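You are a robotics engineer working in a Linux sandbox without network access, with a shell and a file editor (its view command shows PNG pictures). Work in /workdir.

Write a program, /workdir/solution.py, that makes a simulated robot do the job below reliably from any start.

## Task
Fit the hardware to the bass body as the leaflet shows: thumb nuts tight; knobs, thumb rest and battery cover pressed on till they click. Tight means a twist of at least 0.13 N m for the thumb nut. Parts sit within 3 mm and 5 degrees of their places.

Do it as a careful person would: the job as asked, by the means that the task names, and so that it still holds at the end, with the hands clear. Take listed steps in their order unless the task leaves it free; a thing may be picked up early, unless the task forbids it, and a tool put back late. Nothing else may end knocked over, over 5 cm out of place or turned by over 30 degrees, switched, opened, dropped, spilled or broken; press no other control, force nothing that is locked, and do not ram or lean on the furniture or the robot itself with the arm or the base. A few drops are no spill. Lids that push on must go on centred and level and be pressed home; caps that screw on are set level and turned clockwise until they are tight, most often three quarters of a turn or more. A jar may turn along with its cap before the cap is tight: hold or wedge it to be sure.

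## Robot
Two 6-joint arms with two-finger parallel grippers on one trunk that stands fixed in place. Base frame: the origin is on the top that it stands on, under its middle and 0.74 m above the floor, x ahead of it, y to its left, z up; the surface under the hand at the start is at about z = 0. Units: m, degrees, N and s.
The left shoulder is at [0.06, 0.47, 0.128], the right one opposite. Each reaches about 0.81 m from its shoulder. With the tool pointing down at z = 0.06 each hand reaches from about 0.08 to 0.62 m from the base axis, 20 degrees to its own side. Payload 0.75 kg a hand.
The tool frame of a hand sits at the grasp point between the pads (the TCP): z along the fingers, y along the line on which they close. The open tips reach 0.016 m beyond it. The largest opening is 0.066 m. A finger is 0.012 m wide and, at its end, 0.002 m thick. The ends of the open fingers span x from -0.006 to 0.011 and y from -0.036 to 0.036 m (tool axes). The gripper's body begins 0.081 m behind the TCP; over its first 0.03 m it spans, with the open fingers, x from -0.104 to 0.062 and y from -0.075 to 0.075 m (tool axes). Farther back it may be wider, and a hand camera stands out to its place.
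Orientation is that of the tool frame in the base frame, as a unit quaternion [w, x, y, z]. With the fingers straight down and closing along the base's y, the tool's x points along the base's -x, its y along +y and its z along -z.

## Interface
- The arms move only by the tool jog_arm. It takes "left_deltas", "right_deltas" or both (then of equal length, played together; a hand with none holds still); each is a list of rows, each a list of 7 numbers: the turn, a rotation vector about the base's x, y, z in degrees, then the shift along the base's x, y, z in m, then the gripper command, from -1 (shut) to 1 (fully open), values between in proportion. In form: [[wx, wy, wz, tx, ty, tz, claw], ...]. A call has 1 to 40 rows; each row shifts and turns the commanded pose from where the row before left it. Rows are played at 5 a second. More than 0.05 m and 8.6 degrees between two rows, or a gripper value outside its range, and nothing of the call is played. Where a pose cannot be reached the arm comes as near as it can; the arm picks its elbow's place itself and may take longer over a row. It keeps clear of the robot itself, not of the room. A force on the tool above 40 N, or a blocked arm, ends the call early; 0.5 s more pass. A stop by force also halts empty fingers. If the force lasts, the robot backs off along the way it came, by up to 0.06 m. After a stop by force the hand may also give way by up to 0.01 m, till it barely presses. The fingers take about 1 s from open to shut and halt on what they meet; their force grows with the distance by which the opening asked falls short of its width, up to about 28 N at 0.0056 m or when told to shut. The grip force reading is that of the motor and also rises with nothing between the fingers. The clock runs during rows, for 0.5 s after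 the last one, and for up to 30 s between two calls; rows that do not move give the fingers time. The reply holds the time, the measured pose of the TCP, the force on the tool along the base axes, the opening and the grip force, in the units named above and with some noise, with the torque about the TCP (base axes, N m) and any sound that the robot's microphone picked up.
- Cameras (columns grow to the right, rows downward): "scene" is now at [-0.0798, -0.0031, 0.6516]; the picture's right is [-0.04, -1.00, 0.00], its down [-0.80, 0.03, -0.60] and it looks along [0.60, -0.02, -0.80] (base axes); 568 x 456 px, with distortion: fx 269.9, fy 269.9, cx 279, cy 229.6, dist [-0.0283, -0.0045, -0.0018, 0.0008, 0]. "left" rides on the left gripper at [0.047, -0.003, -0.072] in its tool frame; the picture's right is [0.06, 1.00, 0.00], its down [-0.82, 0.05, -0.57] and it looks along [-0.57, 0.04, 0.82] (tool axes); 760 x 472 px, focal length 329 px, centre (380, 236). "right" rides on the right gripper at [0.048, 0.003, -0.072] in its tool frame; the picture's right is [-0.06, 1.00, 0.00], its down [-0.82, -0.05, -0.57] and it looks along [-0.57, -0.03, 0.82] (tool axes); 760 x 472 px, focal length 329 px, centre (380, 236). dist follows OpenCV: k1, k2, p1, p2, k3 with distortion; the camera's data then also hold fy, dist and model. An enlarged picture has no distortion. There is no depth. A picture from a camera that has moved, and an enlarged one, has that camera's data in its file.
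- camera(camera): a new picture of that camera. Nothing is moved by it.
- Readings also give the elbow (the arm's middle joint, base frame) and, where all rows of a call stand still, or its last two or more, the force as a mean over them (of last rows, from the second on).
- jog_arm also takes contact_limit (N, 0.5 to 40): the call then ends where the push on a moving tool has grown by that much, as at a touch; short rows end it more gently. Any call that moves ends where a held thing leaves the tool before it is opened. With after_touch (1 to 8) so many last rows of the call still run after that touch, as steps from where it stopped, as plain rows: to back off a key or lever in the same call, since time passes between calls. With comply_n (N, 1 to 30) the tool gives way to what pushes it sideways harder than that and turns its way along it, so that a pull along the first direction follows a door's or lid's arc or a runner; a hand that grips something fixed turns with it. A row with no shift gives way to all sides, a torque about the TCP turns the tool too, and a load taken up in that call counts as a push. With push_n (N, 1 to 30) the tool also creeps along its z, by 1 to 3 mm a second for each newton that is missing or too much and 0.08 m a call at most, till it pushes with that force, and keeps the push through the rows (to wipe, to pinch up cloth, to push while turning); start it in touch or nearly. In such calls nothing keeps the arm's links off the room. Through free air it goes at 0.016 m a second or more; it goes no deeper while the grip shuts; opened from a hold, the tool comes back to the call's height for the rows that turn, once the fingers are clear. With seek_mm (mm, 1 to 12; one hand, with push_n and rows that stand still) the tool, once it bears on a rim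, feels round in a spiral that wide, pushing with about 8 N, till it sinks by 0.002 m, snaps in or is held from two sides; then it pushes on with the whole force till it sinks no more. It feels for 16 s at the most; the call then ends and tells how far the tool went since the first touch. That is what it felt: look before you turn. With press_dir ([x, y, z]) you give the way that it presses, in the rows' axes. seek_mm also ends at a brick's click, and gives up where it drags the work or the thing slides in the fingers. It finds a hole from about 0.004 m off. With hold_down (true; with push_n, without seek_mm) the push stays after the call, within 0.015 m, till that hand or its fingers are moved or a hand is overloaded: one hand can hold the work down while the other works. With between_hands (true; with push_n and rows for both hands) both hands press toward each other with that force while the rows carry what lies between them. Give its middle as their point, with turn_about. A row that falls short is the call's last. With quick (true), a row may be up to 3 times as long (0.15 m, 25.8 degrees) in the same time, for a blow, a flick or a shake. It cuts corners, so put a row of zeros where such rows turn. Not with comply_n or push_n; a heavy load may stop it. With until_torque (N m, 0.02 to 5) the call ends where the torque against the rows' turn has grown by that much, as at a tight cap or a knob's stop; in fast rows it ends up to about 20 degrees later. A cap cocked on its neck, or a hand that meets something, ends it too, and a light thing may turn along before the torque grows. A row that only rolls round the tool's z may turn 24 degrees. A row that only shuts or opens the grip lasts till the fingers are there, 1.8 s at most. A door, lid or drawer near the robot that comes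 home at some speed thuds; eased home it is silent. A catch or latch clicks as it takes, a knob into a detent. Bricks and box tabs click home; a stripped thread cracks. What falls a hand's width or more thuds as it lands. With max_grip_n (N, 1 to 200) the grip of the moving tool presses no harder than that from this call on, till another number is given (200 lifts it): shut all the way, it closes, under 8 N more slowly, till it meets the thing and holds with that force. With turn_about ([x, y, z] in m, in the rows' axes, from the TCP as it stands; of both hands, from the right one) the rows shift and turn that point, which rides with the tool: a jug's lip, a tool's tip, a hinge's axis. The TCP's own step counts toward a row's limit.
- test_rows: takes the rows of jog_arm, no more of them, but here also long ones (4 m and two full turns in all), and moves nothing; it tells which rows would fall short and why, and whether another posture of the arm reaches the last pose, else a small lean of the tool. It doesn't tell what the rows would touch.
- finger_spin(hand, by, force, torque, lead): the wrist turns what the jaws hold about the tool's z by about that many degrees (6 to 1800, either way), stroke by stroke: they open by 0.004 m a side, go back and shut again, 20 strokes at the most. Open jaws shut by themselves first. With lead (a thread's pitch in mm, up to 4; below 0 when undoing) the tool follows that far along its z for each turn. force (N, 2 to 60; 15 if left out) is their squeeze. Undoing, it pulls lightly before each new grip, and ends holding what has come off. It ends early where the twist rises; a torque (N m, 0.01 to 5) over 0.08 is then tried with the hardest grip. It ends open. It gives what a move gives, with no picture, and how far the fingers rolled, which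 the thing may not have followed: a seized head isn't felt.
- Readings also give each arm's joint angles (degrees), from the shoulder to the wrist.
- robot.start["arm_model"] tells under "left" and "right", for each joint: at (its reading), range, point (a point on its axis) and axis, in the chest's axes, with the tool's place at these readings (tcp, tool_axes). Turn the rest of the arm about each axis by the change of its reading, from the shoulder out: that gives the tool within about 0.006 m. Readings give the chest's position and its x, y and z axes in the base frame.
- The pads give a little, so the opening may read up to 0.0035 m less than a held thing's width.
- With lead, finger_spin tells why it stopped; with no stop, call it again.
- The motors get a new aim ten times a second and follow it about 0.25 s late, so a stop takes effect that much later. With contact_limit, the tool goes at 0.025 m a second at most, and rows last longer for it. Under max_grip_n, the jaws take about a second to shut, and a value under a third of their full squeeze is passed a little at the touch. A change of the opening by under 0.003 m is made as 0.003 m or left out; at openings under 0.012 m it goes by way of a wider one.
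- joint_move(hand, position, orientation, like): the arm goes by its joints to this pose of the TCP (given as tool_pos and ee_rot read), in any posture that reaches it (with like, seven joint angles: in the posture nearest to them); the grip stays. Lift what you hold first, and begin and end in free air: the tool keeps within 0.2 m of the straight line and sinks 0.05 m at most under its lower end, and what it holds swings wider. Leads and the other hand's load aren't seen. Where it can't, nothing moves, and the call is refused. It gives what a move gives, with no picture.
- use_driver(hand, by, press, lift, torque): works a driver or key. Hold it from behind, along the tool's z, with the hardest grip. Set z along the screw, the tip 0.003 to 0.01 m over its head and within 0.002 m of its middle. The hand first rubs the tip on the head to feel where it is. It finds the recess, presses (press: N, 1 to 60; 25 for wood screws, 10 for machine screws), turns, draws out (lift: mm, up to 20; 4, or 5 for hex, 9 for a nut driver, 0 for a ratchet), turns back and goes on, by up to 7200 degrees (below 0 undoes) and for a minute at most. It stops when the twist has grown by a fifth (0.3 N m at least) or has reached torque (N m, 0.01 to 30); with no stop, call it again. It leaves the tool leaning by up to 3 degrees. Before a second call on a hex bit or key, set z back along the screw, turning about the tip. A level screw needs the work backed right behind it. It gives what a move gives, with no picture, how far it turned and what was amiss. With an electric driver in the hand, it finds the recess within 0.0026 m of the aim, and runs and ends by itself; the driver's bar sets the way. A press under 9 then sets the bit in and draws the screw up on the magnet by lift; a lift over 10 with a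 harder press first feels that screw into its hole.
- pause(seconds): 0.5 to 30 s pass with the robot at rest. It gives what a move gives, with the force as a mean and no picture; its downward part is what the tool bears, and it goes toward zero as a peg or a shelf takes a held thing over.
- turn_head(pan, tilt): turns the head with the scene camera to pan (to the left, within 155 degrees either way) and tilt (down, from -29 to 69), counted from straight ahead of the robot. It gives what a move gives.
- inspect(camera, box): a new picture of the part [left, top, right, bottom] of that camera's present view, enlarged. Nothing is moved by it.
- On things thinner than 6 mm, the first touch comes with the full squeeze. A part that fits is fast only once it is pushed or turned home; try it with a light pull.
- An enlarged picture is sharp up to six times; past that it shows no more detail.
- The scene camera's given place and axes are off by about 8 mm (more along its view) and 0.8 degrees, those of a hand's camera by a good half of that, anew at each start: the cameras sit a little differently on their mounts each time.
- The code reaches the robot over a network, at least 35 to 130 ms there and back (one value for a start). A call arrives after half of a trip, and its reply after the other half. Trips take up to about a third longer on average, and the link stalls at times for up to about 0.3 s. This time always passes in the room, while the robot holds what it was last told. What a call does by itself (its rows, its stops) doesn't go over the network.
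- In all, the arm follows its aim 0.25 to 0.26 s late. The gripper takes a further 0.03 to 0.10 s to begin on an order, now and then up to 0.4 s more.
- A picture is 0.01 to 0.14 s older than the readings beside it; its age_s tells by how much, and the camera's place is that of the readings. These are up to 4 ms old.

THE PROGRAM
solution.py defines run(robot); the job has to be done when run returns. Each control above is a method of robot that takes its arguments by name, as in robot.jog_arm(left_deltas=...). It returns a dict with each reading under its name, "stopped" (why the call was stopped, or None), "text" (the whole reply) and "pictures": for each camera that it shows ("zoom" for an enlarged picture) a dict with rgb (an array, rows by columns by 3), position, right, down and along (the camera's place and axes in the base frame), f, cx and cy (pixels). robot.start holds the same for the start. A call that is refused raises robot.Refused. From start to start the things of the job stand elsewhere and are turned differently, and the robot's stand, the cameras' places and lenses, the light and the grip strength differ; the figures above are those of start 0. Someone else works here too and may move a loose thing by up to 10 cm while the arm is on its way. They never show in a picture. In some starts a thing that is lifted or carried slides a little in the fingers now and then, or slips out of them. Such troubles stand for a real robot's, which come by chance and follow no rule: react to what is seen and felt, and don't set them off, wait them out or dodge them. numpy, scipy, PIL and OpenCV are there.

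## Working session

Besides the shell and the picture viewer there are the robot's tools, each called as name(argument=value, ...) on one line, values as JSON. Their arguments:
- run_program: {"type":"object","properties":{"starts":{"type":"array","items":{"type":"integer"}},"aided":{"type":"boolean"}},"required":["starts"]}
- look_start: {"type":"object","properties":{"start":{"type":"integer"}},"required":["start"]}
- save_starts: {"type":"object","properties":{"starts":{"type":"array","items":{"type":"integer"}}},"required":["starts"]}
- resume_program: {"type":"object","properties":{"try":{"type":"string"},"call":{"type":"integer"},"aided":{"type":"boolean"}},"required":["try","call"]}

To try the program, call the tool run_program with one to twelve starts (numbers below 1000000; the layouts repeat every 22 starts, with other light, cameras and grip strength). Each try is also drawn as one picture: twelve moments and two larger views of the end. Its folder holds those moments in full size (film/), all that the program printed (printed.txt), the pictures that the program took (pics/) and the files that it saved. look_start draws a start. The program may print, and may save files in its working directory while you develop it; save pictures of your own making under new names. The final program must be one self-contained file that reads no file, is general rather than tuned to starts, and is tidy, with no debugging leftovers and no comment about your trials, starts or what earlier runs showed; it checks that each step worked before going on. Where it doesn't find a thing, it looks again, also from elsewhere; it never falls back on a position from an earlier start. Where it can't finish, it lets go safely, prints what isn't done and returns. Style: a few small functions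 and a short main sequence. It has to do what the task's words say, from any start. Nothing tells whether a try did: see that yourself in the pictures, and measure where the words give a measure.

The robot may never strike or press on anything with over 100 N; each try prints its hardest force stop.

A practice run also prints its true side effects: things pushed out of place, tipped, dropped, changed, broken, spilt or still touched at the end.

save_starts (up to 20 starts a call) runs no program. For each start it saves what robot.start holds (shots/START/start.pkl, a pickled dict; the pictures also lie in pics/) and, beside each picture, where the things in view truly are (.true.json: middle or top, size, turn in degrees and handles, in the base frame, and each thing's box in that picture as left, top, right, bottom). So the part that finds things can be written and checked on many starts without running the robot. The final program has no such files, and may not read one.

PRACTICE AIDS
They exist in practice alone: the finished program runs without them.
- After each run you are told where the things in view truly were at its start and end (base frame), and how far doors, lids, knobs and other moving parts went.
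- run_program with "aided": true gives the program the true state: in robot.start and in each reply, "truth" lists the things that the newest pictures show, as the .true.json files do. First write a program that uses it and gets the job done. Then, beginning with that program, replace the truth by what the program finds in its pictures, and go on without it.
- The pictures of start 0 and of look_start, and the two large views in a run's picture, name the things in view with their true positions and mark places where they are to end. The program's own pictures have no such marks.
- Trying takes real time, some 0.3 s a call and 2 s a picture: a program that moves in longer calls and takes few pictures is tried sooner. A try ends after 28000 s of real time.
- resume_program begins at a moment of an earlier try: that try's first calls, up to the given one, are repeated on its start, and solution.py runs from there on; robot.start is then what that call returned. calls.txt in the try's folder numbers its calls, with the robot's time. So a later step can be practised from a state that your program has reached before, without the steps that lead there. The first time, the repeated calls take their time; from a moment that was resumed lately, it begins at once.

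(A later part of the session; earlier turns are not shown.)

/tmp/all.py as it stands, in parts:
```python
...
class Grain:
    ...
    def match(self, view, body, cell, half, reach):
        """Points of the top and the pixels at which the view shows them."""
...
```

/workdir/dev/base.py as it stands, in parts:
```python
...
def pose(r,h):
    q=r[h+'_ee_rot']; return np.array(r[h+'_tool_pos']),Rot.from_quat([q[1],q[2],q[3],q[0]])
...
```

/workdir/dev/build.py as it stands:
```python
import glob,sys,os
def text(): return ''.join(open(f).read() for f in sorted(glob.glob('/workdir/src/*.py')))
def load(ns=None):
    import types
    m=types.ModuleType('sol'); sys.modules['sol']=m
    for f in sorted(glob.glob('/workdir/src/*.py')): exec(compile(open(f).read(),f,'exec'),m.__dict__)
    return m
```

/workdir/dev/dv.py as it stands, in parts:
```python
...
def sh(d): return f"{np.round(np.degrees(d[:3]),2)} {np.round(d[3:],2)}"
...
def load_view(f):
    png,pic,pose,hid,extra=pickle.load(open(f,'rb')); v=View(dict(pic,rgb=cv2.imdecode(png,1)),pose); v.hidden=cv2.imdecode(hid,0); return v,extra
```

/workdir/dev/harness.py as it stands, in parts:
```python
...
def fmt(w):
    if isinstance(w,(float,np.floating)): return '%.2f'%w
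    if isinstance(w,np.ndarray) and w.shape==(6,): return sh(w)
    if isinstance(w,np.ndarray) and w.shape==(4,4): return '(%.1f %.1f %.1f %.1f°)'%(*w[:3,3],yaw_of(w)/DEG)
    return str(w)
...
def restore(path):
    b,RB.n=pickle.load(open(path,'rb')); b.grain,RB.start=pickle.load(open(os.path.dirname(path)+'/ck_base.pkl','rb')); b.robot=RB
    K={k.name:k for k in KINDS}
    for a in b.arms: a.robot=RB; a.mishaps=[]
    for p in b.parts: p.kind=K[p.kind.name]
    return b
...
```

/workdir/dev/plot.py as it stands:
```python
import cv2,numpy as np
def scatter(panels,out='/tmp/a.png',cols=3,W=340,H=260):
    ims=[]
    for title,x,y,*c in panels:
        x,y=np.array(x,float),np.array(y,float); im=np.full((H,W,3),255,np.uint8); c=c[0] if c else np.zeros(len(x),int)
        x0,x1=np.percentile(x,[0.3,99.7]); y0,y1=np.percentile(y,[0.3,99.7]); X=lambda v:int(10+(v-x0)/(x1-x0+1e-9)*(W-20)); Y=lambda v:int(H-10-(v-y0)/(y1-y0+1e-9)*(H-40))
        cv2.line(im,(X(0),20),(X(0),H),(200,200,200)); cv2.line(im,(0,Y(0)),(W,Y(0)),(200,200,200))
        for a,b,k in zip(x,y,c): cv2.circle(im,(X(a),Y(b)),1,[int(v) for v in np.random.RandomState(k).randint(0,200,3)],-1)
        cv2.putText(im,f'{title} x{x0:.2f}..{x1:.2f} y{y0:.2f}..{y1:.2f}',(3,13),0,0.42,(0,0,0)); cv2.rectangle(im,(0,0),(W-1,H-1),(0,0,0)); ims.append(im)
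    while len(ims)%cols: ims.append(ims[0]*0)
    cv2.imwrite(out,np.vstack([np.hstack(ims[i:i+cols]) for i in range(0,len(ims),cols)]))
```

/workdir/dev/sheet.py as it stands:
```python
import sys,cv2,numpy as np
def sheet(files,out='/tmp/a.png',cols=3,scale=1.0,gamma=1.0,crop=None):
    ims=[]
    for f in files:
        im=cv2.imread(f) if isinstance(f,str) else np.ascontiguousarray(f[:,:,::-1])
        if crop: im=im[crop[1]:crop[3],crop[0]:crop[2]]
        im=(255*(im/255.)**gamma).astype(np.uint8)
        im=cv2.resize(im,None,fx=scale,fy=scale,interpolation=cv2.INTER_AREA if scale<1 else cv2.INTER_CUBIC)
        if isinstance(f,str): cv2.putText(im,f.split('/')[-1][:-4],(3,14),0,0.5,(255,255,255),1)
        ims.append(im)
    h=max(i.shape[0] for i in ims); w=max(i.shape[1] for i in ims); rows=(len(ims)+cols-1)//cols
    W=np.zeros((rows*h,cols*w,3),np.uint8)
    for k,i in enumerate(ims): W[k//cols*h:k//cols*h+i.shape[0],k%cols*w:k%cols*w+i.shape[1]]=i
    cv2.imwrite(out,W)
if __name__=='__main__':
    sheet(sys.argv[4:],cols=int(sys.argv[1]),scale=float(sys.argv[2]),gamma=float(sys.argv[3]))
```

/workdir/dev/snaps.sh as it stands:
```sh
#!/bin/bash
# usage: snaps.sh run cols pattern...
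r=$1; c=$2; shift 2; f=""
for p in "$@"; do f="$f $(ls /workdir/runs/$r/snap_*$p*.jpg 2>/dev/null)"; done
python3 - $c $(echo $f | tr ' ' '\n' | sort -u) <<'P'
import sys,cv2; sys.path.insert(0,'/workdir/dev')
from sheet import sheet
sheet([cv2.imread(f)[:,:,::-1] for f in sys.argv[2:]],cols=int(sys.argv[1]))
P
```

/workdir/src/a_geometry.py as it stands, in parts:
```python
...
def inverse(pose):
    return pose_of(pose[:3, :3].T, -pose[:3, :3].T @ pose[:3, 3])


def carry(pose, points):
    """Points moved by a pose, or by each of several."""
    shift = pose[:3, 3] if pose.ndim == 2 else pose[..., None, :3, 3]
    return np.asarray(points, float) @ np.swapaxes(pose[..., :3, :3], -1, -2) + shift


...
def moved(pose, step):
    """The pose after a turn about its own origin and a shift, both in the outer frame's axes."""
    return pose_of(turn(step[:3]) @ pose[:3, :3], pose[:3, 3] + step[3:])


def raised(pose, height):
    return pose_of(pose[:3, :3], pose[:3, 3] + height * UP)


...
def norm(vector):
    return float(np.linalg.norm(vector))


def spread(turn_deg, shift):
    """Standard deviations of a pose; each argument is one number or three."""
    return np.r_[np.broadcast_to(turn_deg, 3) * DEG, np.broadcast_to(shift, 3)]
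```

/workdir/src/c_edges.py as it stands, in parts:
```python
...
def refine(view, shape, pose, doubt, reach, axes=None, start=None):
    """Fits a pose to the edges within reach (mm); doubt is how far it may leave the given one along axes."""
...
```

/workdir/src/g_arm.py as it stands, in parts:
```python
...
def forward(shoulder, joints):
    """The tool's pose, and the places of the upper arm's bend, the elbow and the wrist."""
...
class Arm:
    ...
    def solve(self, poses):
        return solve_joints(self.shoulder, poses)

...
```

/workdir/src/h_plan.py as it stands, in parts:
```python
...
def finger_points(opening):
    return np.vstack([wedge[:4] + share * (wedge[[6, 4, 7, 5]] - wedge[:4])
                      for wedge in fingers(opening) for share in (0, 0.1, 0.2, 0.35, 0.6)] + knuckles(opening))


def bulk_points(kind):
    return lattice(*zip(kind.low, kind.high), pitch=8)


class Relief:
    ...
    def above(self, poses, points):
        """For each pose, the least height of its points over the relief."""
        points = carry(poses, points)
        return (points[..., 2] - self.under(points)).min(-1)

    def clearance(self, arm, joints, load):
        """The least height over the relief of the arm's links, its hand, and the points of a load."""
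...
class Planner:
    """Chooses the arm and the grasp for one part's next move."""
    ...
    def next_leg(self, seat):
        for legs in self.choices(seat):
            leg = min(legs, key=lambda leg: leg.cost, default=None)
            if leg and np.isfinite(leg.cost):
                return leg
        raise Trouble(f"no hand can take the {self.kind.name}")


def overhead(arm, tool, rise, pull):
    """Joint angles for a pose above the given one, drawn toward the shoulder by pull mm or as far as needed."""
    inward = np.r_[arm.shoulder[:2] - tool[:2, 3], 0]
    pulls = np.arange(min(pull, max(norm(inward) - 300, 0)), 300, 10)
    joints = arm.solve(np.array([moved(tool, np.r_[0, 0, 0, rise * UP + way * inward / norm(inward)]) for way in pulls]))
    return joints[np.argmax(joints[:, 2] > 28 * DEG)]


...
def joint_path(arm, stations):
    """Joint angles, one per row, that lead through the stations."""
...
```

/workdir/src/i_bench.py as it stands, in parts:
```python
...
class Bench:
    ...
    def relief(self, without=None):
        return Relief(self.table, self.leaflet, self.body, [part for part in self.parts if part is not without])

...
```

View /tmp/a.png

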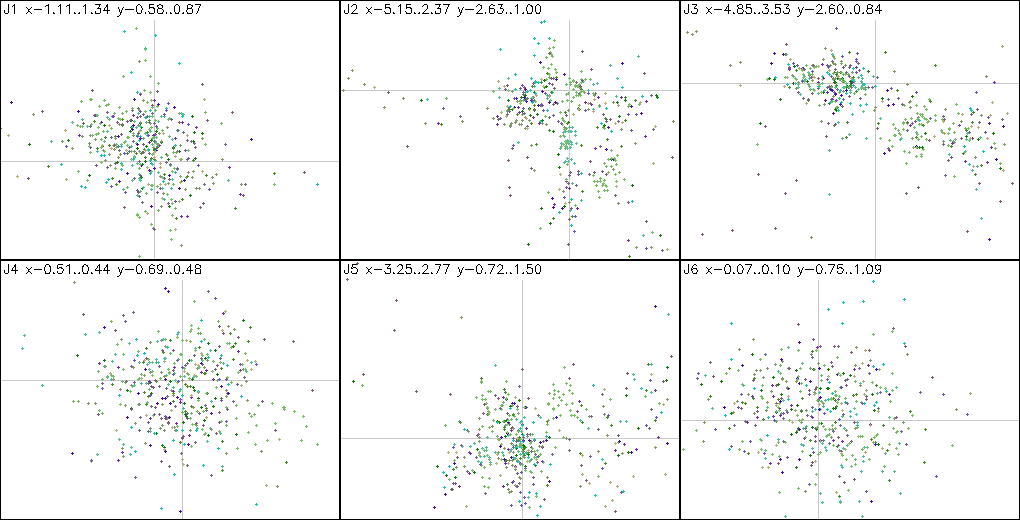

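```bash
cd /workdir/dev; sed -i 's|w=np.r_\[r\[h+._ft_torque.\],r\[h+._contact_force.\]\]; tau=jac(a,a.read)@w|w=np.r_[r[h+"_ft_torque"],r[h+"_contact_force"]]; J=jac(a,a.read); tau=np.r_[J[:,3:]@w[3:],J[:,:3]@w[:3]]|; /matplotlib/,$d' stiff.py; python3 stiff.py; python3 - <<'E'
import pickle,numpy as np
from plot import scatter
D=pickle.load(open('/tmp/stiff.pkl','rb')); 
P=[(a,b) for a,b in zip(D,D[1:]) if a[0]==b[0] and b[1]-a[1]<3 and np.abs(a[2]-b[2]).max()<0.15]
E=np.array([b[3]-a[3] for a,b in P]); T=np.array([b[4]-a[4] for a,b in P]); print(len(P))
scatter([(f'J{j+1}',T[:,j+6*(j>2)],E[:,j]) for j in range(6)])
np.set_printoptions(precision=2,suppress=True,linewidth=150)
print(np.corrcoef(E.T,T.T)[:6,6:])
E
```

```text
494
227
[[-0.24 -0.02 -0.05 -0.23 -0.08   nan  0.04 -0.13 -0.13  0.17 -0.13  0.07]
 [-0.08 -0.66 -0.32 -0.06  0.18   nan -0.24  0.5   0.5   0.23  0.5   0.14]
 [-0.1  -0.38 -0.33 -0.07 -0.     nan -0.03  0.19  0.19  0.05  0.19  0.02]
 [ 0.11  0.08  0.04  0.02  0.01   nan  0.31  0.01  0.01 -0.33  0.01 -0.19]
 [ 0.07  0.07 -0.05  0.02 -0.29   nan -0.05 -0.17 -0.17  0.08 -0.17  0.09]
 [-0.15 -0.03 -0.04 -0.1  -0.04   nan  0.   -0.03 -0.03  0.12 -0.03  0.05]]
numpy/lib/_function_base_impl.py:3065: RuntimeWarning: invalid value encountered in divide
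  c /= stddev[:, None]
numpy/lib/_function_base_impl.py:3066: RuntimeWarning: invalid value encountered in divide
  c /= stddev[None, :]
```

View /tmp/a.png

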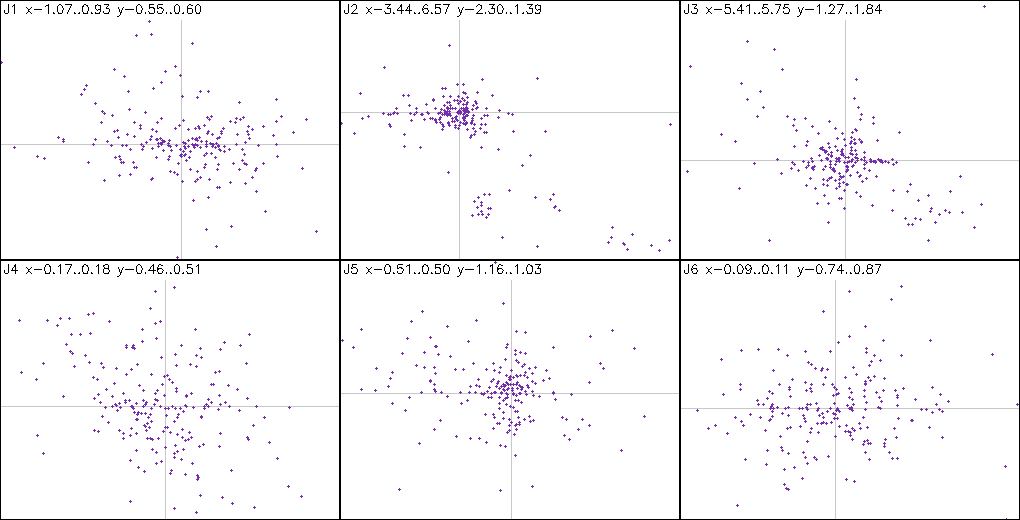

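```bash
cd /workdir; python3 - <<'E'
import re,glob,pickle,numpy as np
for d in sorted(glob.glob('runs/02[24]*')):
    L=pickle.load(open(d+'/log.pkl','rb'))
    for l in open(d+'/log.txt'):
        if ' roll ' in l:
            i=int(l.split()[0]); n,k,r=L[i]; h='right' if 'right_deltas' in k else 'left'
            j=max(j for j in range(i) if 'push_n' in L[j][1]); z=lambda j:1000*L[j][2][h+'_tool_pos'][2]; F=lambda j:L[j][2][h+'_contact_force']
            q=np.delete(r[h+'_joint angles'],2); dq=np.delete(L[i+3][2][h+'_joint angles'],2)-q
            print(d[-7:],i,'J2 %.0f'%q[1],'push dz %.1f'%(z(j)-z(j-1)),'Fz',F(j)[2],F(i-1)[2],'relax %.1f'%(1000*k[h+'_deltas'][0][5]),F(i),'dz %.1f %.1f %.1f'%(z(i)-z(j),z(i+1)-z(i),z(i+3)-z(i)),np.round(dq[1:3],1),F(i+1)[2])
E
```

```text
Traceback (most recent call last):
  File "<stdin>", line 9, in <module>
  File "<stdin>", line 7, in <lambda>
KeyError: 'right_contact_force'
```

```bash
cd /workdir; python3 - <<'E'
import re,glob,pickle,numpy as np
for d in sorted(glob.glob('runs/02[24]*')):
    L=pickle.load(open(d+'/log.pkl','rb')); last=None
    for n,k,r in L:
        if 'right_tool_pos' in r: last=r
        elif last: r.update({a:b for a,b in last.items() if a.startswith(('left','right'))})
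    for l in open(d+'/log.txt'):
        if ' roll ' in l:
            i=int(l.split()[0]); n,k,r=L[i]; h='right' if 'right_deltas' in k else 'left'
            j=max(j for j in range(i) if 'push_n' in L[j][1]); z=lambda j:1000*L[j][2][h+'_tool_pos'][2]; F=lambda j:L[j][2][h+'_contact_force']
            q=np.delete(r[h+'_joint angles'],2); dq=np.delete(L[i+3][2][h+'_joint angles'],2)-q
            print(d[-7:],i,'J2 %.0f'%q[1],'push dz %.1f'%(z(j)-z(j-1)),'Fz',F(j-1)[2],F(j)[2],'relax %.1f'%(1000*k[h+'_deltas'][0][5]),F(i),'dz %.1f %.1f %.1f'%(z(i)-z(j),z(i+1)-z(i),z(i+3)-z(i)),np.round(dq[1:3],1),F(i+1)[2])
E
```

```text
_start0 272 J2 34 push dz -3.8 Fz 1.6 14.4 relax 7.7 [0.9, 0.8, 5.8] dz 0.1 -0.4 -0.9 [0.  0.1] 7.6
_start0 337 J2 12 push dz -4.3 Fz 2.9 15.2 relax 6.0 [0.8, 0.2, 8.4] dz 0.0 -0.4 -2.5 [-0.2  0.8] 9.5
_start0 382 J2 10 push dz -4.3 Fz 2.9 15.2 relax 5.9 [1.2, 1.8, 3.0] dz -3.1 0.0 20.3 [-1.5 -2.2] 0.2
_start0 421 J2 17 push dz -3.4 Fz 1.6 15.0 relax 6.5 [-1.5, -0.8, 5.2] dz 0.0 -1.6 -2.4 [0.  0.5] 2.8
start29 271 J2 13 push dz -4.3 Fz 2.7 9.8 relax 6.1 [-0.9, -0.3, 7.6] dz 0.0 -0.5 -0.8 [-0.2  0.4] 2.2
start29 353 J2 4 push dz -5.1 Fz 2.2 15.2 relax 5.4 [-2.3, 2.1, 4.7] dz 0.0 -0.4 -2.2 [-0.3  0.9] 7.3
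start29 420 J2 56 push dz -0.1 Fz 1.4 -3.1 relax 8.6 [0.7, 0.0, -1.4] dz 0.1 -0.3 -9.3 [-0.7  3.1] -0.5
start29 494 J2 24 push dz -4.2 Fz 1.9 13.0 relax 7.1 [0.1, -0.3, 5.9] dz -0.1 -0.1 0.2 [ 0.1 -0.2] -5.3
start24 259 J2 39 push dz -5.6 Fz 1.8 14.9 relax 7.9 [-1.8, -2.5, 2.5] dz 0.0 -0.3 -2.0 [0.  0.4] 0.9
start24 330 J2 15 push dz -3.3 Fz 2.7 12.3 relax 6.2 [0.7, 0.2, 7.0] dz 0.0 -0.8 -4.7 [-0.1  1.1] 7.7
start24 406 J2 21 push dz -3.9 Fz 3.0 14.2 relax 6.6 [1.5, 1.9, 8.8] dz -0.1 -0.8 -6.9 [-0.3  1.8] 8.8
start24 471 J2 34 push dz -4.3 Fz 2.4 13.8 relax 7.6 [2.3, 0.9, 8.7] dz 0.0 -2.4 -12.7 [-0.8  3.8] 5.1
start26 244 J2 22 push dz -5.3 Fz 1.9 14.3 relax 6.9 [-3.4, -5.6, 2.6] dz 0.0 -0.5 -1.4 [0.  0.2] 5.2
start26 359 J2 40 push dz -3.0 Fz 2.2 7.9 relax 8.1 [-0.7, -0.2, 0.3] dz 0.1 -0.4 -1.5 [0.1 0.2] 0.7
start26 429 J2 45 push dz -5.7 Fz 2.2 10.9 relax 8.3 [-3.7, -4.4, 5.1] dz 0.0 -3.4 -6.1 [-0.7  2.5] 1.6
start26 518 J2 49 push dz -3.4 Fz -1.5 12.0 relax 8.4 [-6.8, 9.2, -0.8] dz 0.1 -0.2 0.4 [ 0.2 -0.4] -4.5
```

```bash
cd /workdir; python3 - <<'E'
import pickle
L=pickle.load(open('runs/024_start26/log.pkl','rb'))
for i in (426,430): print(L[i][2]['text'][:1300]); print('---')
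E
```

```text
time: 850.3
left_tool_pos: [0.2988, 0.4694, 0.3]
left_ee_rot: [0.015, 0.047, 0.999, 0.011]
left_contact_force: [0.3, -0.3, -0.1]
left_mean force: [-0.14, 0.02, -0.09]
left_ft_torque: [-0.01, -0.01, 0.03]
left_grip_width: 0.0464
left_gripper_force: 0.1
left_joint angles: [1.1, -22.4, 0.0, 98.6, -1.2, 102.0, -4.6]
left_elbow: [0.0009, 0.471, 0.4281]
right_tool_pos: [0.4407, -0.0653, 0.0671]
right_ee_rot: [0.029, -0.241, 0.97, -0.026]
right_contact_force: [-2.0, -1.8, 10.9]
right_mean force: [1.22, 1.19, 7.56]
right_ft_torque: [-0.11, 0.18, 0.01]
right_grip_width: 0.0192
right_gripper_force: 32.9
right_joint angles: [48.3, 44.9, 0.0, 51.4, -4.4, 82.8, 20.8]
right_elbow: [0.2288, -0.2811, 0.299]
right joints allow a turn about the tool's z of: [150.0, -190.0]
chest position: [-0.0001, 0.0001, 0.128]
chest axes: [[1.0, 0.0, 0.0002], [0.0, 1.0, 0.0], [-0.0002, 0.0, 1.0]]
head pan, tilt: [-0.1, 58.0]
---
time: 853.7
left_tool_pos: [0.2988, 0.4694, 0.3]
left_ee_rot: [0.015, 0.047, 0.999, 0.011]
left_contact_force: [0.1, -0.3, 0.5]
left_ft_torque: [-0.01, 0.0, 0.0]
left_grip_width: 0.0464
left_gripper_force: 0.2
left_joint angles: [1.1, -22.4, 0.0, 98.6, -1.2, 102.0, -4.6]
left_elbow: [0.0009, 0.471, 0.4281]
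right_tool_pos: [0.4399, -0.066, 0.0637]
right_ee_rot: [0.038, 0.821, 0.569, 0.026]
right_contact_force: [-1.6, -1.1, 1.6]
right_ft_torque: [-0.11, 0.15, 0.0]
right_grip_width: 0.0192
right_gripper_force: 17.1
right_joint angles: [48.5, 43.7, 0.0, 54.3, -5.0, 80.1, 159.7]
right_elbow: [0.226, -0.2819, 0.304]
right joints allow a turn about the tool's z of: [10.0, -330.0]
chest position: [-0.0001, 0.0001, 0.128]
chest axes: [[1.0, 0.0, 0.0], [0.0, 1.0, 0.0], [0.0, 0.0, 1.0]]
head pan, tilt: [-0.1, 58.0]
---
```

```bash
cd /workdir; awk '$1>=224 && $1<=245' runs/024_start28/log.txt | cut -c1-170; echo; awk '$1>=205' runs/024_start31/log.txt | cut -c1-190 | head -60; dev/snaps.sh 024_start28 2 0227 0244; cp /tmp/a.png /tmp/b.png
```

```text
224 476s   body 217 [0.02 0.07 0.01] [ 0.02 -0.21  0.  ]
224 476s   fitted pickup 0.88 0.88 [-0.15 -0.04 -0.05] [ 0.39  0.01 -0.11]
224 476s   TRUTH [284. -51.  40.] -88.00 0 [26. 54.]
224 476s CK 4
224 476s LEG control plate right 37.80 40.00 False (197.2 -436.9 0.0 107.8°) (300.0 -102.3 40.0 180.0°) 9.28
227 488s   sight control plate 0.81 0.25 0.38 [-0.08 -0.05 -0.01] [-0.53  0.91 -1.09]
227 488s TROUBLE control plate the control plate is not where it was
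238 501s   again [0. 0. 0.] [0. 0. 0.]
242 516s   examine control plate 0.79 634.00 0.76 0.76 0.97 (195.2 -437.2 -0.2 107.9°) 1.40
242 516s LEG control plate right 37.80 40.00 False (194.9 -437.3 -0.3 107.9°) (300.0 -102.3 40.0 180.0°) 10.80
244 528s   sight control plate 0.77 0.23 0.39 [-0.01 -0.15 -0.05] [ 1.02  0.88 -0.46]
244 528s TROUBLE control plate the control plate is not where it was

205 448s   body 396 [0.02 0.1  0.03] [ 0.22  0.31 -0.05]
205 448s   fitted pickup 0.87 0.88 [ 0.11 -0.01  0.03] [ 0.58 -0.46 -0.14]
205 448s   TRUTH [331.  -5.  40.] 91.00 0 [26. 54.]
205 448s CK 4
205 448s LEG control plate right 37.80 24.00 False (89.7 -317.6 0.0 33.7°) (139.2 0.0 0.0 90.0°) 3.58
208 457s   sight control plate 0.75 0.24 0.76 [ 0.17 -0.44 -0.52] [-0.17 -0.32 -1.19]
210 465s   settle [ 0.01 -0.06  0.21] [-0.18 -0.16 -1.3 ]
211 467s   down [-0.04 -0.02  0.23] [ 0.12 -1.29 -1.11]
212 468s   grip 37.20 37.80 30.10 [ 0.01 -0.03  0.14] [ 0.65 -0.75 -0.69]
213 470s TROUBLE control plate no clear way for the arm
217 476s   held 0.30 0.71 0.67 [ 0.01 -3.03  0.64] [-1.55  0.01 -0.43] [ -0.6  -10.67   0.4 ] [-2.58  0.24 -0.46]
220 484s   laid [-0.    0.2  -0.05] [-0.03 -0.19  0.66]
226 493s LEG control plate right 37.80 24.00 False (89.4 -318.1 -1.2 -146.8°) (153.8 43.8 0.0 75.0°) 4.03
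229 504s   sight control plate 0.77 0.29 0.69 [ 0.11 -0.39 -0.02] [1.25 0.53 0.97]
230 509s   settle [-0.26  0.01 -0.06] [0.44 0.24 1.64]
231 511s   down [ 0.15  0.13 -0.11] [ 1.11 -1.    0.56]
232 512s   grip 37.20 37.80 29.80 [ 0.18  0.13 -0.12] [ 1.38 -0.59  0.89]
233 515s TROUBLE control plate no clear way for the arm
237 520s   held 0.19 0.29 0.48 [ 0.39 -0.5   0.14] [-0.69  0.16 -0.28] [0.67 6.44 0.01] [-2.12  0.2  -3.4 ]
237 520s NOT PUT BACK the control plate does not lie in the fingers as it should
249 541s   again [0. 0. 0.] [1.2  0.02 0.  ]
252 551s   skipped no clear way for the arm
254 560s   skipped no clear way for the arm
254 560s   skipped no clear way for the arm
254 560s   skipped no clear way for the arm
256 569s   skipped no clear way for the arm
256 569s   skipped no clear way for the arm
256 569s   skipped no clear way for the arm
256 569s   skipped no clear way for the arm
260 588s   skipped no clear way for the arm
266 623s   examine control plate 0.99 27.39 0.09 0.18 0.84 (127.3 -193.0 92.8 2.3°) 99.47
266 623s   skipped no clear way for the arm
268 645s    > jog_arm  {'right hand out of reach, ': "row 32 (row 32: the arm would meet the robot's body; short by 0.005 m and 4.0 degrees)"}
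269 645s   skipped no hand gets there
279 709s   skipped no clear way for the arm
279 709s   skipped no clear way for the arm
279 709s   skipped no clear way for the arm
279 709s   skipped no clear way for the arm
279 709s   skipped no clear way for the arm
279 709s   skipped no clear way for the arm
279 709s   skipped no clear way for the arm
279 709s   skipped no clear way for the arm
279 709s   skipped no clear way for the arm
279 709s   skipped no clear way for the arm
279 709s   skipped no clear way for the arm
279 709s   skipped no clear way for the arm
279 709s   skipped no clear way for the arm
279 709s   skipped no clear way for the arm
279 709s   skipped no clear way for the arm
279 709s   skipped no clear way for the arm
279 709s   skipped no clear way for the arm
279 709s   skipped no clear way for the arm
279 709s   skipped no clear way for the arm
292 776s   examine control plate 0.90 162.29 0.54 0.54 0.28 (506.9 -105.7 -1.4 88.1°) 0.21
294 790s   examine control plate 0.73 152.17 0.13 0.13 0.42 (495.9 -138.5 30.3 103.0°) 179.15
305 856s   examine control plate 0.58 176.79 0.97 0.97 0.20 (496.6 68.6 39.6 88.1°) 0.04
307 863s   examine control plate 0.56 167.17 0.97 0.97 0.24 (513.9 81.2 -1.8 88.0°) 0.02
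311 879s   examine control plate 0.96 93.80 0.56 0.69 0.41 (501.3 -39.9 34.5 85.9°) 168.18
311 879s TROUBLE control plate no hand can take the control plate
316 896s TROUBLE control plate no hand can take the control plate
```

```bash
cd /workdir; awk '$1>=597 && $1<=742' runs/024_start24/log.txt | grep -E "aimed|pushed|OUT|IN|plate|LEG" | cut -c1-150 | head -60
```

```text
597 1150s LEG saddle right 30.00 0.00 True (259.7 -478.1 0.0 -18.9°) (396.2 -126.3 45.0 -90.5°) 0.00
607 1171s   plate 0.54 146.00 [ 0.    0.   -0.06] [0.   0.23 0.  ] [0.   0.   0.36] [-0.16 -0.25  0.  ]
610 1175s   plate 0.54 132.00 [ 0.    0.   -0.05] [0.1  0.18 0.01] [0.  0.  0.3] [-0.15 -0.02  0.  ]
613 1183s   aimed (0, 0) [-0.18 -0.02  0.17] [-0.27 -0.22 -1.94]
614 1184s   pushed [ 0.2  -0.13 -0.13] [0.16 0.32 4.46] [1.8, 0.7, 9.9]
616 1186s   plate 0.56 125.00 [-0.    0.   -0.05] [0.04 0.09 0.01] [0.   0.   0.25] [-0.05  0.16  0.  ]
617 1186s   OUT 4.52 [ 0.17 -0.23 -0.13] [-0.14  0.13  4.45]
622 1194s   plate 0.54 131.00 [-0.    0.   -0.04] [-0.01 -0.02 -0.  ] [0.  0.  0.2] [-0.02  0.25  0.  ]
623 1197s   aimed (0, 0) [-0.04 -0.1  -0.01] [-0.04 -0.16  0.66]
624 1198s   pushed [0.04 0.01 0.06] [-0.16  0.45  4.08] [0.9, 0.3, 13.0]
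626 1200s   plate 0.55 128.00 [-0.    0.   -0.03] [ 0.01 -0.01  0.  ] [0.   0.   0.16] [-0.03  0.23  0.  ]
627 1200s   OUT 4.51 [-0.14  0.01 -0.09] [-0.08  0.44  4.47]
632 1208s   plate 0.54 130.00 [-0.   -0.   -0.03] [-0.09  0.02  0.  ] [0.   0.   0.13] [-0.02  0.22  0.  ]
633 1211s   aimed (0.6, 0) [0.1  0.05 0.08] [-0.23  0.16  0.12]
634 1212s   pushed [ 0.07 -0.31 -0.09] [-0.15  0.23  4.38] [1.8, 0.9, 7.4]
636 1214s   plate 0.56 128.00 [ 0.   -0.    0.01] [0.08 0.1  0.01] [0.  0.  0.1] [-0.11  0.24  0.  ]
637 1214s   OUT 4.60 [-0.13 -0.25 -0.14] [-0.18  0.14  4.54]
642 1222s   plate 0.54 131.00 [-0.    0.   -0.01] [ 0.01 -0.07 -0.  ] [0.   0.   0.11] [-0.02  0.34  0.  ]
642 1222s   aimed (-0.6, 0) [-0.12  0.06  0.03] [ 0.31  0.05 -1.18]
643 1224s   pushed [ 0.24 -0.19  0.01] [-0.16  0.34  4.25] [0.4, 0.1, 8.9]
645 1225s   plate 0.57 128.00 [-0. -0. -0.] [-0.02 -0.02  0.01] [0.  0.  0.1] [-0.01  0.27  0.  ]
646 1225s   OUT 4.42 [ 0.05 -0.19  0.01] [-0.07  0.26  4.38]
651 1234s   plate 0.55 131.00 [-0.  0.  0.] [-0.05 -0.02  0.  ] [0.   0.   0.09] [-0.03  0.25  0.  ]
658 1252s   aimed (0, 0.6) [-0.05 -0.04  0.29] [-0.04 -0.03 -0.72]
659 1254s   pushed [ 0.1  -0.16 -0.29] [0.02 1.06 4.22] [1.3, 0.9, 11.1]
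661 1255s   plate 0.54 126.00 [-0.   -0.   -0.01] [0.02 0.03 0.01] [0.  0.  0.1] [-0.08  0.23  0.  ]
662 1255s   OUT 4.60 [-0.19 -0.04 -0.53] [-0.04  1.06  4.55]
668 1266s   plate 0.54 132.00 [-0. -0.  0.] [-0.06  0.01  0.  ] [0.   0.   0.09] [-0.06  0.26  0.  ]
671 1274s   aimed (0, -0.6) [-0.07 -0.08  0.15] [ 0.21  0.21 -0.86]
672 1276s   pushed [ 0.2  -0.16 -0.06] [-0.1  -0.1   4.44] [3.0, 1.3, 4.9]
674 1277s   plate 0.55 125.00 [ 0. -0.  0.] [0.05 0.04 0.  ] [0.   0.   0.09] [-0.13  0.26  0.  ]
675 1277s   OUT 4.49 [ 0.32 -0.19 -0.04] [-0.13  0.24  4.39]
680 1285s   plate 0.54 133.00 [-0.   -0.    0.01] [ 0.01 -0.1  -0.  ] [0.   0.   0.09] [-0.08  0.3   0.  ]
685 1298s   aimed (1.1, 0) [-0.03  0.02  0.02] [0.15 0.14 0.74]
686 1300s   pushed [ 0.07 -0.24  0.04] [-1.01  0.48  5.05] [2.2, 0.0, 10.7]
687 1300s   plate 0.55 125.00 [0.   0.   0.01] [0.08 0.02 0.  ] [0.  0.  0.1] [-0.07  0.2   0.  ]
688 1300s   OUT 4.57 [-0.04 -0.94 -0.2 ] [-0.33  0.49  4.45]
693 1308s   plate 0.55 131.00 [-0. -0.  0.] [-0.07 -0.    0.  ] [0.   0.   0.11] [0.01 0.22 0.  ]
697 1319s   aimed (-1.1, 0) [-0.08 -0.01 -0.06] [-0.18 -0.17  0.33]
698 1321s   pushed [ 0.14 -0.03  0.16] [0.48 0.76 4.36] [1.9, 0.4, 13.2]
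700 1322s   plate 0.57 127.00 [ 0.  0. -0.] [-0.01  0.05  0.01] [0.   0.   0.12] [-0.06  0.21  0.  ]
701 1322s   OUT 4.49 [-0.18  0.03 -0.13] [0.61 0.85 4.44]
716 1351s LEG saddle right 30.00 0.00 True (258.0 -477.1 -4.0 -18.4°) (396.6 -126.8 45.0 89.4°) 0.29
726 1371s   plate 0.64 394.89 [ 0.    0.   -0.15] [-0.45 -0.07 -0.05] [0.   0.   0.11] [-0.07  0.26  0.  ]
730 1377s   plate 0.61 341.00 [ 0.01  0.   -0.03] [-0.19  0.12 -0.04] [ 0.    0.   -0.04] [-0.52  0.2   0.  ]
734 1387s   aimed (0, 0) [-0.06  0.13 -0.06] [-0.08  0.07 -1.46]
735 1389s   pushed [ 0.06 -0.07  0.09] [-0.6  -0.44  1.11] [0.6, 0.8, 1.3]
737 1390s   plate 0.63 301.00 [ 0.   -0.   -0.16] [ 0.05 -0.32  0.01] [ 0.    0.   -0.06] [-0.7   0.32  0.  ]
738 1390s   IN 0.95 [-0.11  0.64  0.08] [0.14 0.54 0.84]
742 1394s LEG knob left 19.50 0.00 True (420.4 375.7 0.0 -0.0°) (267.4 -32.7 50.5 -90.7°) 0.00
```

```bash
cd /workdir; awk '$1>=597 && $1<=620' runs/024_start24/log.txt | grep -E "held|grip|sight|down" | cut -c1-170;  awk '$1>=716 && $1<=742' runs/024_start24/log.txt | grep -E "held|grip|sight|down|fitted" | cut -c1-170; dev/snaps.sh 024_start24 3 0608 0616 0617 0737 0738 0742
```

```text
600 1156s   sight saddle 0.81 0.44 1.00 [-0.87  0.22  0.36] [ 0.3   1.31 -4.04]
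603 1163s   down [ 0.31 -0.23  0.08] [-0.4   1.14  1.72]
604 1164s   grip 28.80 30.00 33.20 [ 0.3  -0.27  0.12] [-0.2   1.29  1.9 ]
608 1171s   held 0.96 0.96 0.77 [-0.05 -1.   -0.01] [ 1.64  0.11 -4.52] [ 0.16 -1.15  0.12] [ 1.7   0.05 -4.66]
617 1186s   held 0.96 0.97 0.72 [-0.03 -0.11  0.05] [ 0.14 -0.   -0.23] [-0.03 -0.11  0.05] [ 0.16 -0.   -0.24]
619 1188s   held 0.96 0.96 0.77 [-0.18 -0.06 -0.13] [ 0.    0.06 -0.02] [-0.21 -0.06 -0.14] [ 0.    0.06 -0.02]
718 1354s   sight saddle 0.94 0.50 1.00 [ 0.38 -0.08  0.3 ] [0.21 0.05 4.66]
722 1364s   down [ 0.25 -0.11  0.19] [-0.45  2.16  0.22]
723 1365s   grip 28.80 30.00 33.50 [ 0.25 -0.2   0.16] [0.11 2.14 0.81]
727 1371s   held 0.91 0.91 0.81 [-0.08 -0.95  0.26] [-0.21  0.12  0.24] [-0.04 -1.03  0.29] [-0.21  0.11  0.2 ]
738 1390s   held 0.95 0.96 0.77 [ 0.03 -0.88  0.11] [ 0.   -0.   -0.45] [ 0.01 -1.19  0.09] [-0.16  0.01 -0.33]
742 1394s   fitted saddle 0.93 0.69 [-0.4   1.16  0.47] [-0.07  0.09  0.04]
```

View /tmp/a.png

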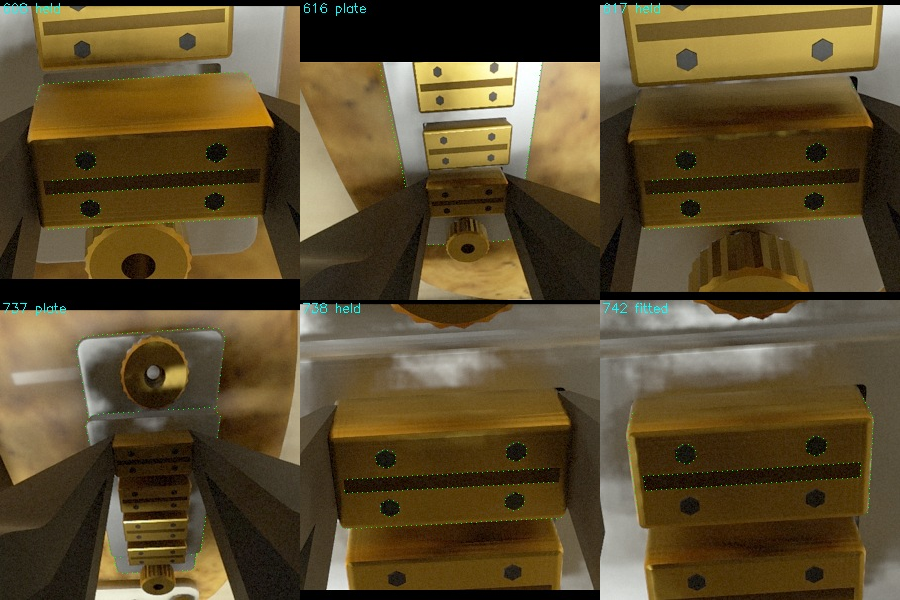

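```bash
cd /workdir/dev; grep -n "def load_view" -A8 dv.py; cat > tsight.py <<'E'
from dv import *
import glob
K={k.name:k for k in KINDS}
for f in sorted(glob.glob('/workdir/runs/02[24]*/view_*_part.pkl')):
    v,(names,poses)=load_view(f); k=K[names[0]]; P=poses[0]
    f0=refine(v,k.shape,P,spread((0.6,0.6,3),4),1)
    sight=P[:3,3]-v.pose[:3,3]; sight/=norm(sight)
    fits=[refine(v,k.shape,moved(P,np.r_[0,0,0,d*sight]),spread((0.6,0.6,3),4),r) for d in (-6,-3,0,3,6) for r in (2,)]
    b=max(fits,key=lambda x:x.support+x.strength)
    if norm(gap(b.pose,P)[3:])>1.2 or f0.support<0.7: print(f[19:],k.name,'%.2f %.2f seen %.2f'%(f0.support,b.support,b.seen),'z %.1f'%P[2,3],sh(gap(b.pose,P)))
E
python3 tsight.py
```

```text
52:def load_view(f):
53-    png,pic,pose,hid,extra=pickle.load(open(f,'rb')); v=View(dict(pic,rgb=cv2.imdecode(png,1)),pose); v.hidden=cv2.imdecode(hid,0); return v,extra
tart0/view_0146_part.pkl pickup 0.20 0.20 seen 0.59 z 2.1 [0.01 0.04 0.08] [-0.56 -0.26  0.8 ]
tart0/view_0577_part.pkl thumb nut 0.81 0.82 seen 1.00 z 2.3 [-0.04 -0.06 -0.11] [ 0.28 -0.46  1.08]
tart0/view_0631_part.pkl thumb nut 0.81 0.84 seen 1.00 z 2.5 [-0.01 -0.03  0.1 ] [-0.3   0.54 -1.27]
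tart29/view_0085_part.pkl preamp 0.41 0.42 seen 0.83 z -5.7 [-0.05  0.07 -0.  ] [ 0.12 -0.98  3.73]
tart24/view_0830_part.pkl knob 0.69 0.71 seen 1.00 z -1.7 [-0.05 -0.06  0.14] [-0.07 -0.    0.17]
tart28/view_0102_part.pkl preamp 0.09 0.10 seen 0.72 z 4.8 [-0.01  0.   -0.4 ] [-1.72 -1.34  5.53]
```

```bash
cd /workdir; dev/snaps.sh 024_start24 2 0600 0718; python3 - <<'E'
import re,glob,numpy as np,collections
D=collections.defaultdict(list)
for d in sorted(glob.glob('runs/02[24]*')):
    s=None
    for l in open(d+'/log.txt'):
        if '  sight' in l: s=l
        if '  held' in l and s:
            m=re.match(r'(\d+) \d+s\s+sight (.*?) (0\.\d\d)',s); v=np.array(re.findall(r'\[([^\]]*)\]',l)[1].split(),float); z=float(re.findall(r'\[([^\]]*)\]',s)[1].split()[2])
            D[m[2]].append((v[2],v[0])); 
            if abs(v[2])>2: print(d[-7:],m[1],m[2],m[3],'sight z',z,'held',v)
            s=None
for k,v in D.items(): print(k,len(v),np.round(np.mean(v,0),1),np.round(np.std(v,0),1))
E
```

```text
start24 315 thumb nut 0.79 sight z 2.43 held [-0.76 -0.    2.1 ]
start24 600 saddle 0.81 sight z -4.04 held [ 1.64  0.11 -4.52]
battery 10 [ 0.3 -0. ] [0.1 0.2]
preamp 10 [0.2 0.2] [0.4 0.4]
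pickup 14 [-0.1  0. ] [0.2 0.3]
control plate 7 [-0.  -0.2] [0.6 0.6]
bridge plate 4 [-0.3  0.2] [0.6 0.1]
thumb nut 19 [ 0.8 -0.2] [0.7 0.3]
saddle 14 [-0.3  0. ] [1.3 0.5]
knob 13 [ 0.  -0.2] [0.4 0.2]
thumb rest 3 [-0.4  0.1] [0.8 0.4]
battery cover 4 [-0.1  0.2] [0.2 0.1]
```

View /tmp/a.png

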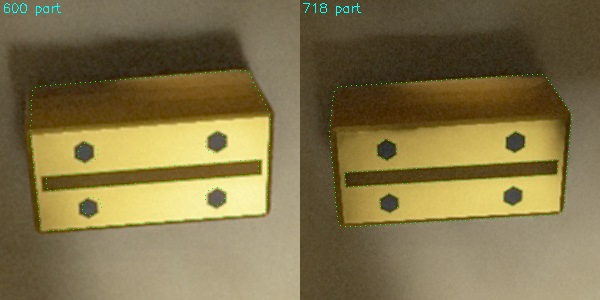

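```bash
cd /workdir/dev; cat > tsight.py <<'E'
from dv import *
import glob,collections
K={k.name:k for k in KINDS}; D=collections.defaultdict(list)
for f in sorted(glob.glob('/workdir/runs/02[24]*/view_*_part.pkl')):
    v,(names,poses)=load_view(f); k=K[names[0]]; P=poses[0]; z=P[2,3]-40*(P[2,3]>20); D[f.split('/')[3][-7:]].append(round(z,1))
    if '24/view_0600' in f:
      sight=P[:3,3]-v.pose[:3,3]; sight/=norm(sight)
      for d in (-6,-4,-2,0):
        for r in (0.7,2):
          b=refine(v,k.shape,moved(P,np.r_[0,0,0,d*sight]),spread((0.6,0.6,3),(4,4,1)),r); print(d,r,'%.2f %.2f %.1f'%(b.support,b.strength,b.pose[2,3]))
for k,v in D.items(): print(k,' '.join(map(str,v)))
E
python3 tsight.py
```

```text
-6 0.7 0.90 0.48 0.9
-6 2 0.93 0.48 1.0
-4 0.7 0.91 0.48 0.5
-4 2 0.80 0.44 -1.5
-2 0.7 0.82 0.45 -2.4
-2 2 0.80 0.44 -3.5
0 0.7 0.81 0.45 -4.5
0 2 0.81 0.45 -4.5
_start0 0.2 0.2 0.1 0.0 2.1 -0.1 -0.3 -0.5 -1.7 -0.3 1.7 1.5 0.1 0.0 3.1 3.3 3.0 2.3 2.9 2.5 3.3 3.2 3.2 2.0 3.0 3.2 3.3 3.2 3.2
start29 0.7 -5.7 -0.0 -0.0 -0.3 0.6 -0.3 -2.3 0.7 -0.3 -1.3 0.1 -1.5 0.3 -1.1 -1.8 -1.9 -3.3 -0.5 -0.4 0.1 -0.6 -2.3 -1.1
start24 0.9 -0.6 0.6 -0.0 -0.1 -0.6 0.6 -1.2 1.1 2.4 0.9 1.5 0.3 0.2 0.1 -4.0 0.6 -0.2 0.0 -0.2 -1.7 -0.9 0.1 -0.2
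start26 0.1 0.3 1.2 -0.1 -0.5 0.1 0.4 2.3 3.4 3.3 6.2 6.4 2.1 1.1 0.6 3.1 3.3 3.2 -1.3 -0.4 -0.7 -0.8 -1.2 -0.4 0.1 -0.6
start28 0.9 1.3 4.8 0.3 1.1 0.0 -0.3 -1.1 -0.8 -1.1 -0.6 -0.7 -0.8 -1.1 -0.6 -0.8 -0.8 -1.0 -0.7 -0.8 -0.8 -0.8 -0.8
start31 -1.2 -0.5 -2.4 1.3 -1.2 0.6 -1.2 -0.2
```

```bash
cd /workdir/dev; cat > troute.py <<'E'
import harness as H
from harness import *
class R: pass
H.RB=R(); b=restore('/workdir/runs/024_start31/ck_4.pkl')
K={k.name:k for k in KINDS}; k=K['control plate']; part=[p for p in b.parts if p.kind is k][0]
rel=b.relief(part); leg=Planner(rel,b.arms,part).next_leg(b.body@k.places[0]); a=leg.arm
print(a.hand,leg.grasp.off_centre,fmt(leg.start),fmt(leg.goal))
t0=raised(leg.start@leg.grasp.tool,12); a.read=a.solve(t0)-a.offsets; grip=inverse(leg.grasp.tool)
load=np.vstack([finger_points(37),carry(grip,bulk_points(k))]); goal=raised(leg.goal,20)@leg.grasp.tool
print(np.round(a.joints/DEG),np.round(a.solve(goal)/DEG))
ends=[a.tool,goal]; lowest=[carry(e,load)[:,2].min() for e in ends]
for h,pull in ((45, 0), (62, 0), (88, 0), (110, 50), (150, 120), (200, 200)):
    route=[a.joints]+[overhead(a,e,max(h-l,0),pull) for e,l in zip(ends,lowest)]+[a.solve(goal)]; p=joint_path(a,route)
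    tool,(be,el,wr)=forward(a.shoulder,p); print(h,np.round(rel.clearance(a,p,load)).astype(int).tolist()); print('  load',np.round(rel.above(tool,load)).astype(int).tolist())
E
python3 troute.py; cd ..; dev/snaps.sh 024_start31 3 0208 0217 0237
```

```text
right 0.0 (89.7 -317.6 0.0 33.7°) (139.2 0.0 0.0 90.0°)
[ 63.  -8. 143.  12.  66.  22.] [ 82.  51.  48.  -3. 105.  -8.]
45 [13, -581, 39, 62, 68, 72, 37, 39, 39, 38, 35, 31, 50, 54, 52, 45, 20]
  load [13, 30, 39, 62, 68, 72, 37, 39, 39, 38, 35, 31, 50, 54, 52, 45, 20]
62 [22, -584, 57, 80, 87, 92, 58, 60, 60, 58, 55, 51, 69, 73, 70, 62, 41, 20]
  load [22, 47, 57, 80, 87, 92, 58, 60, 60, 58, 55, 51, 69, 73, 70, 62, 41, 20]
88 [22, -584, -589, -582, 107, 116, 121, 88, 91, 92, 91, 89, 85, 80, 97, 101, 97, 88, 65, 43, 20]
  load [22, 47, 73, 84, 108, 116, 121, 88, 91, 92, 91, 89, 85, 80, 97, 101, 97, 88, 65, 43, 20]
110 [20, -583, -587, -592, -584, 127, 133, 133, 101, 101, 99, 94, 126, 119, 110, 89, 67, 44, 20]
  load [20, 45, 70, 95, 105, 127, 133, 136, 101, 101, 99, 94, 126, 119, 110, 89, 67, 44, 20]
150 [23, -582, -587, -592, -598, -588, -581, 165, 166, 165, 162, 157, 150, 136, 120, 103, 84, 64, 43, 20]
  load [23, 50, 78, 106, 135, 142, 162, 165, 166, 165, 162, 157, 150, 136, 120, 103, 84, 64, 43, 20]
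200 [21, -581, -584, -587, -591, -596, -601, -591, -584, 202, 205, 203, 200, 190, 177, -617, 147, 129, 110, 90, 68, 44, 20]
  load [21, 47, 73, 101, 129, 157, 185, 188, 190, 206, 205, 203, 200, 190, 177, 163, 147, 129, 110, 90, 68, 44, 20]
```

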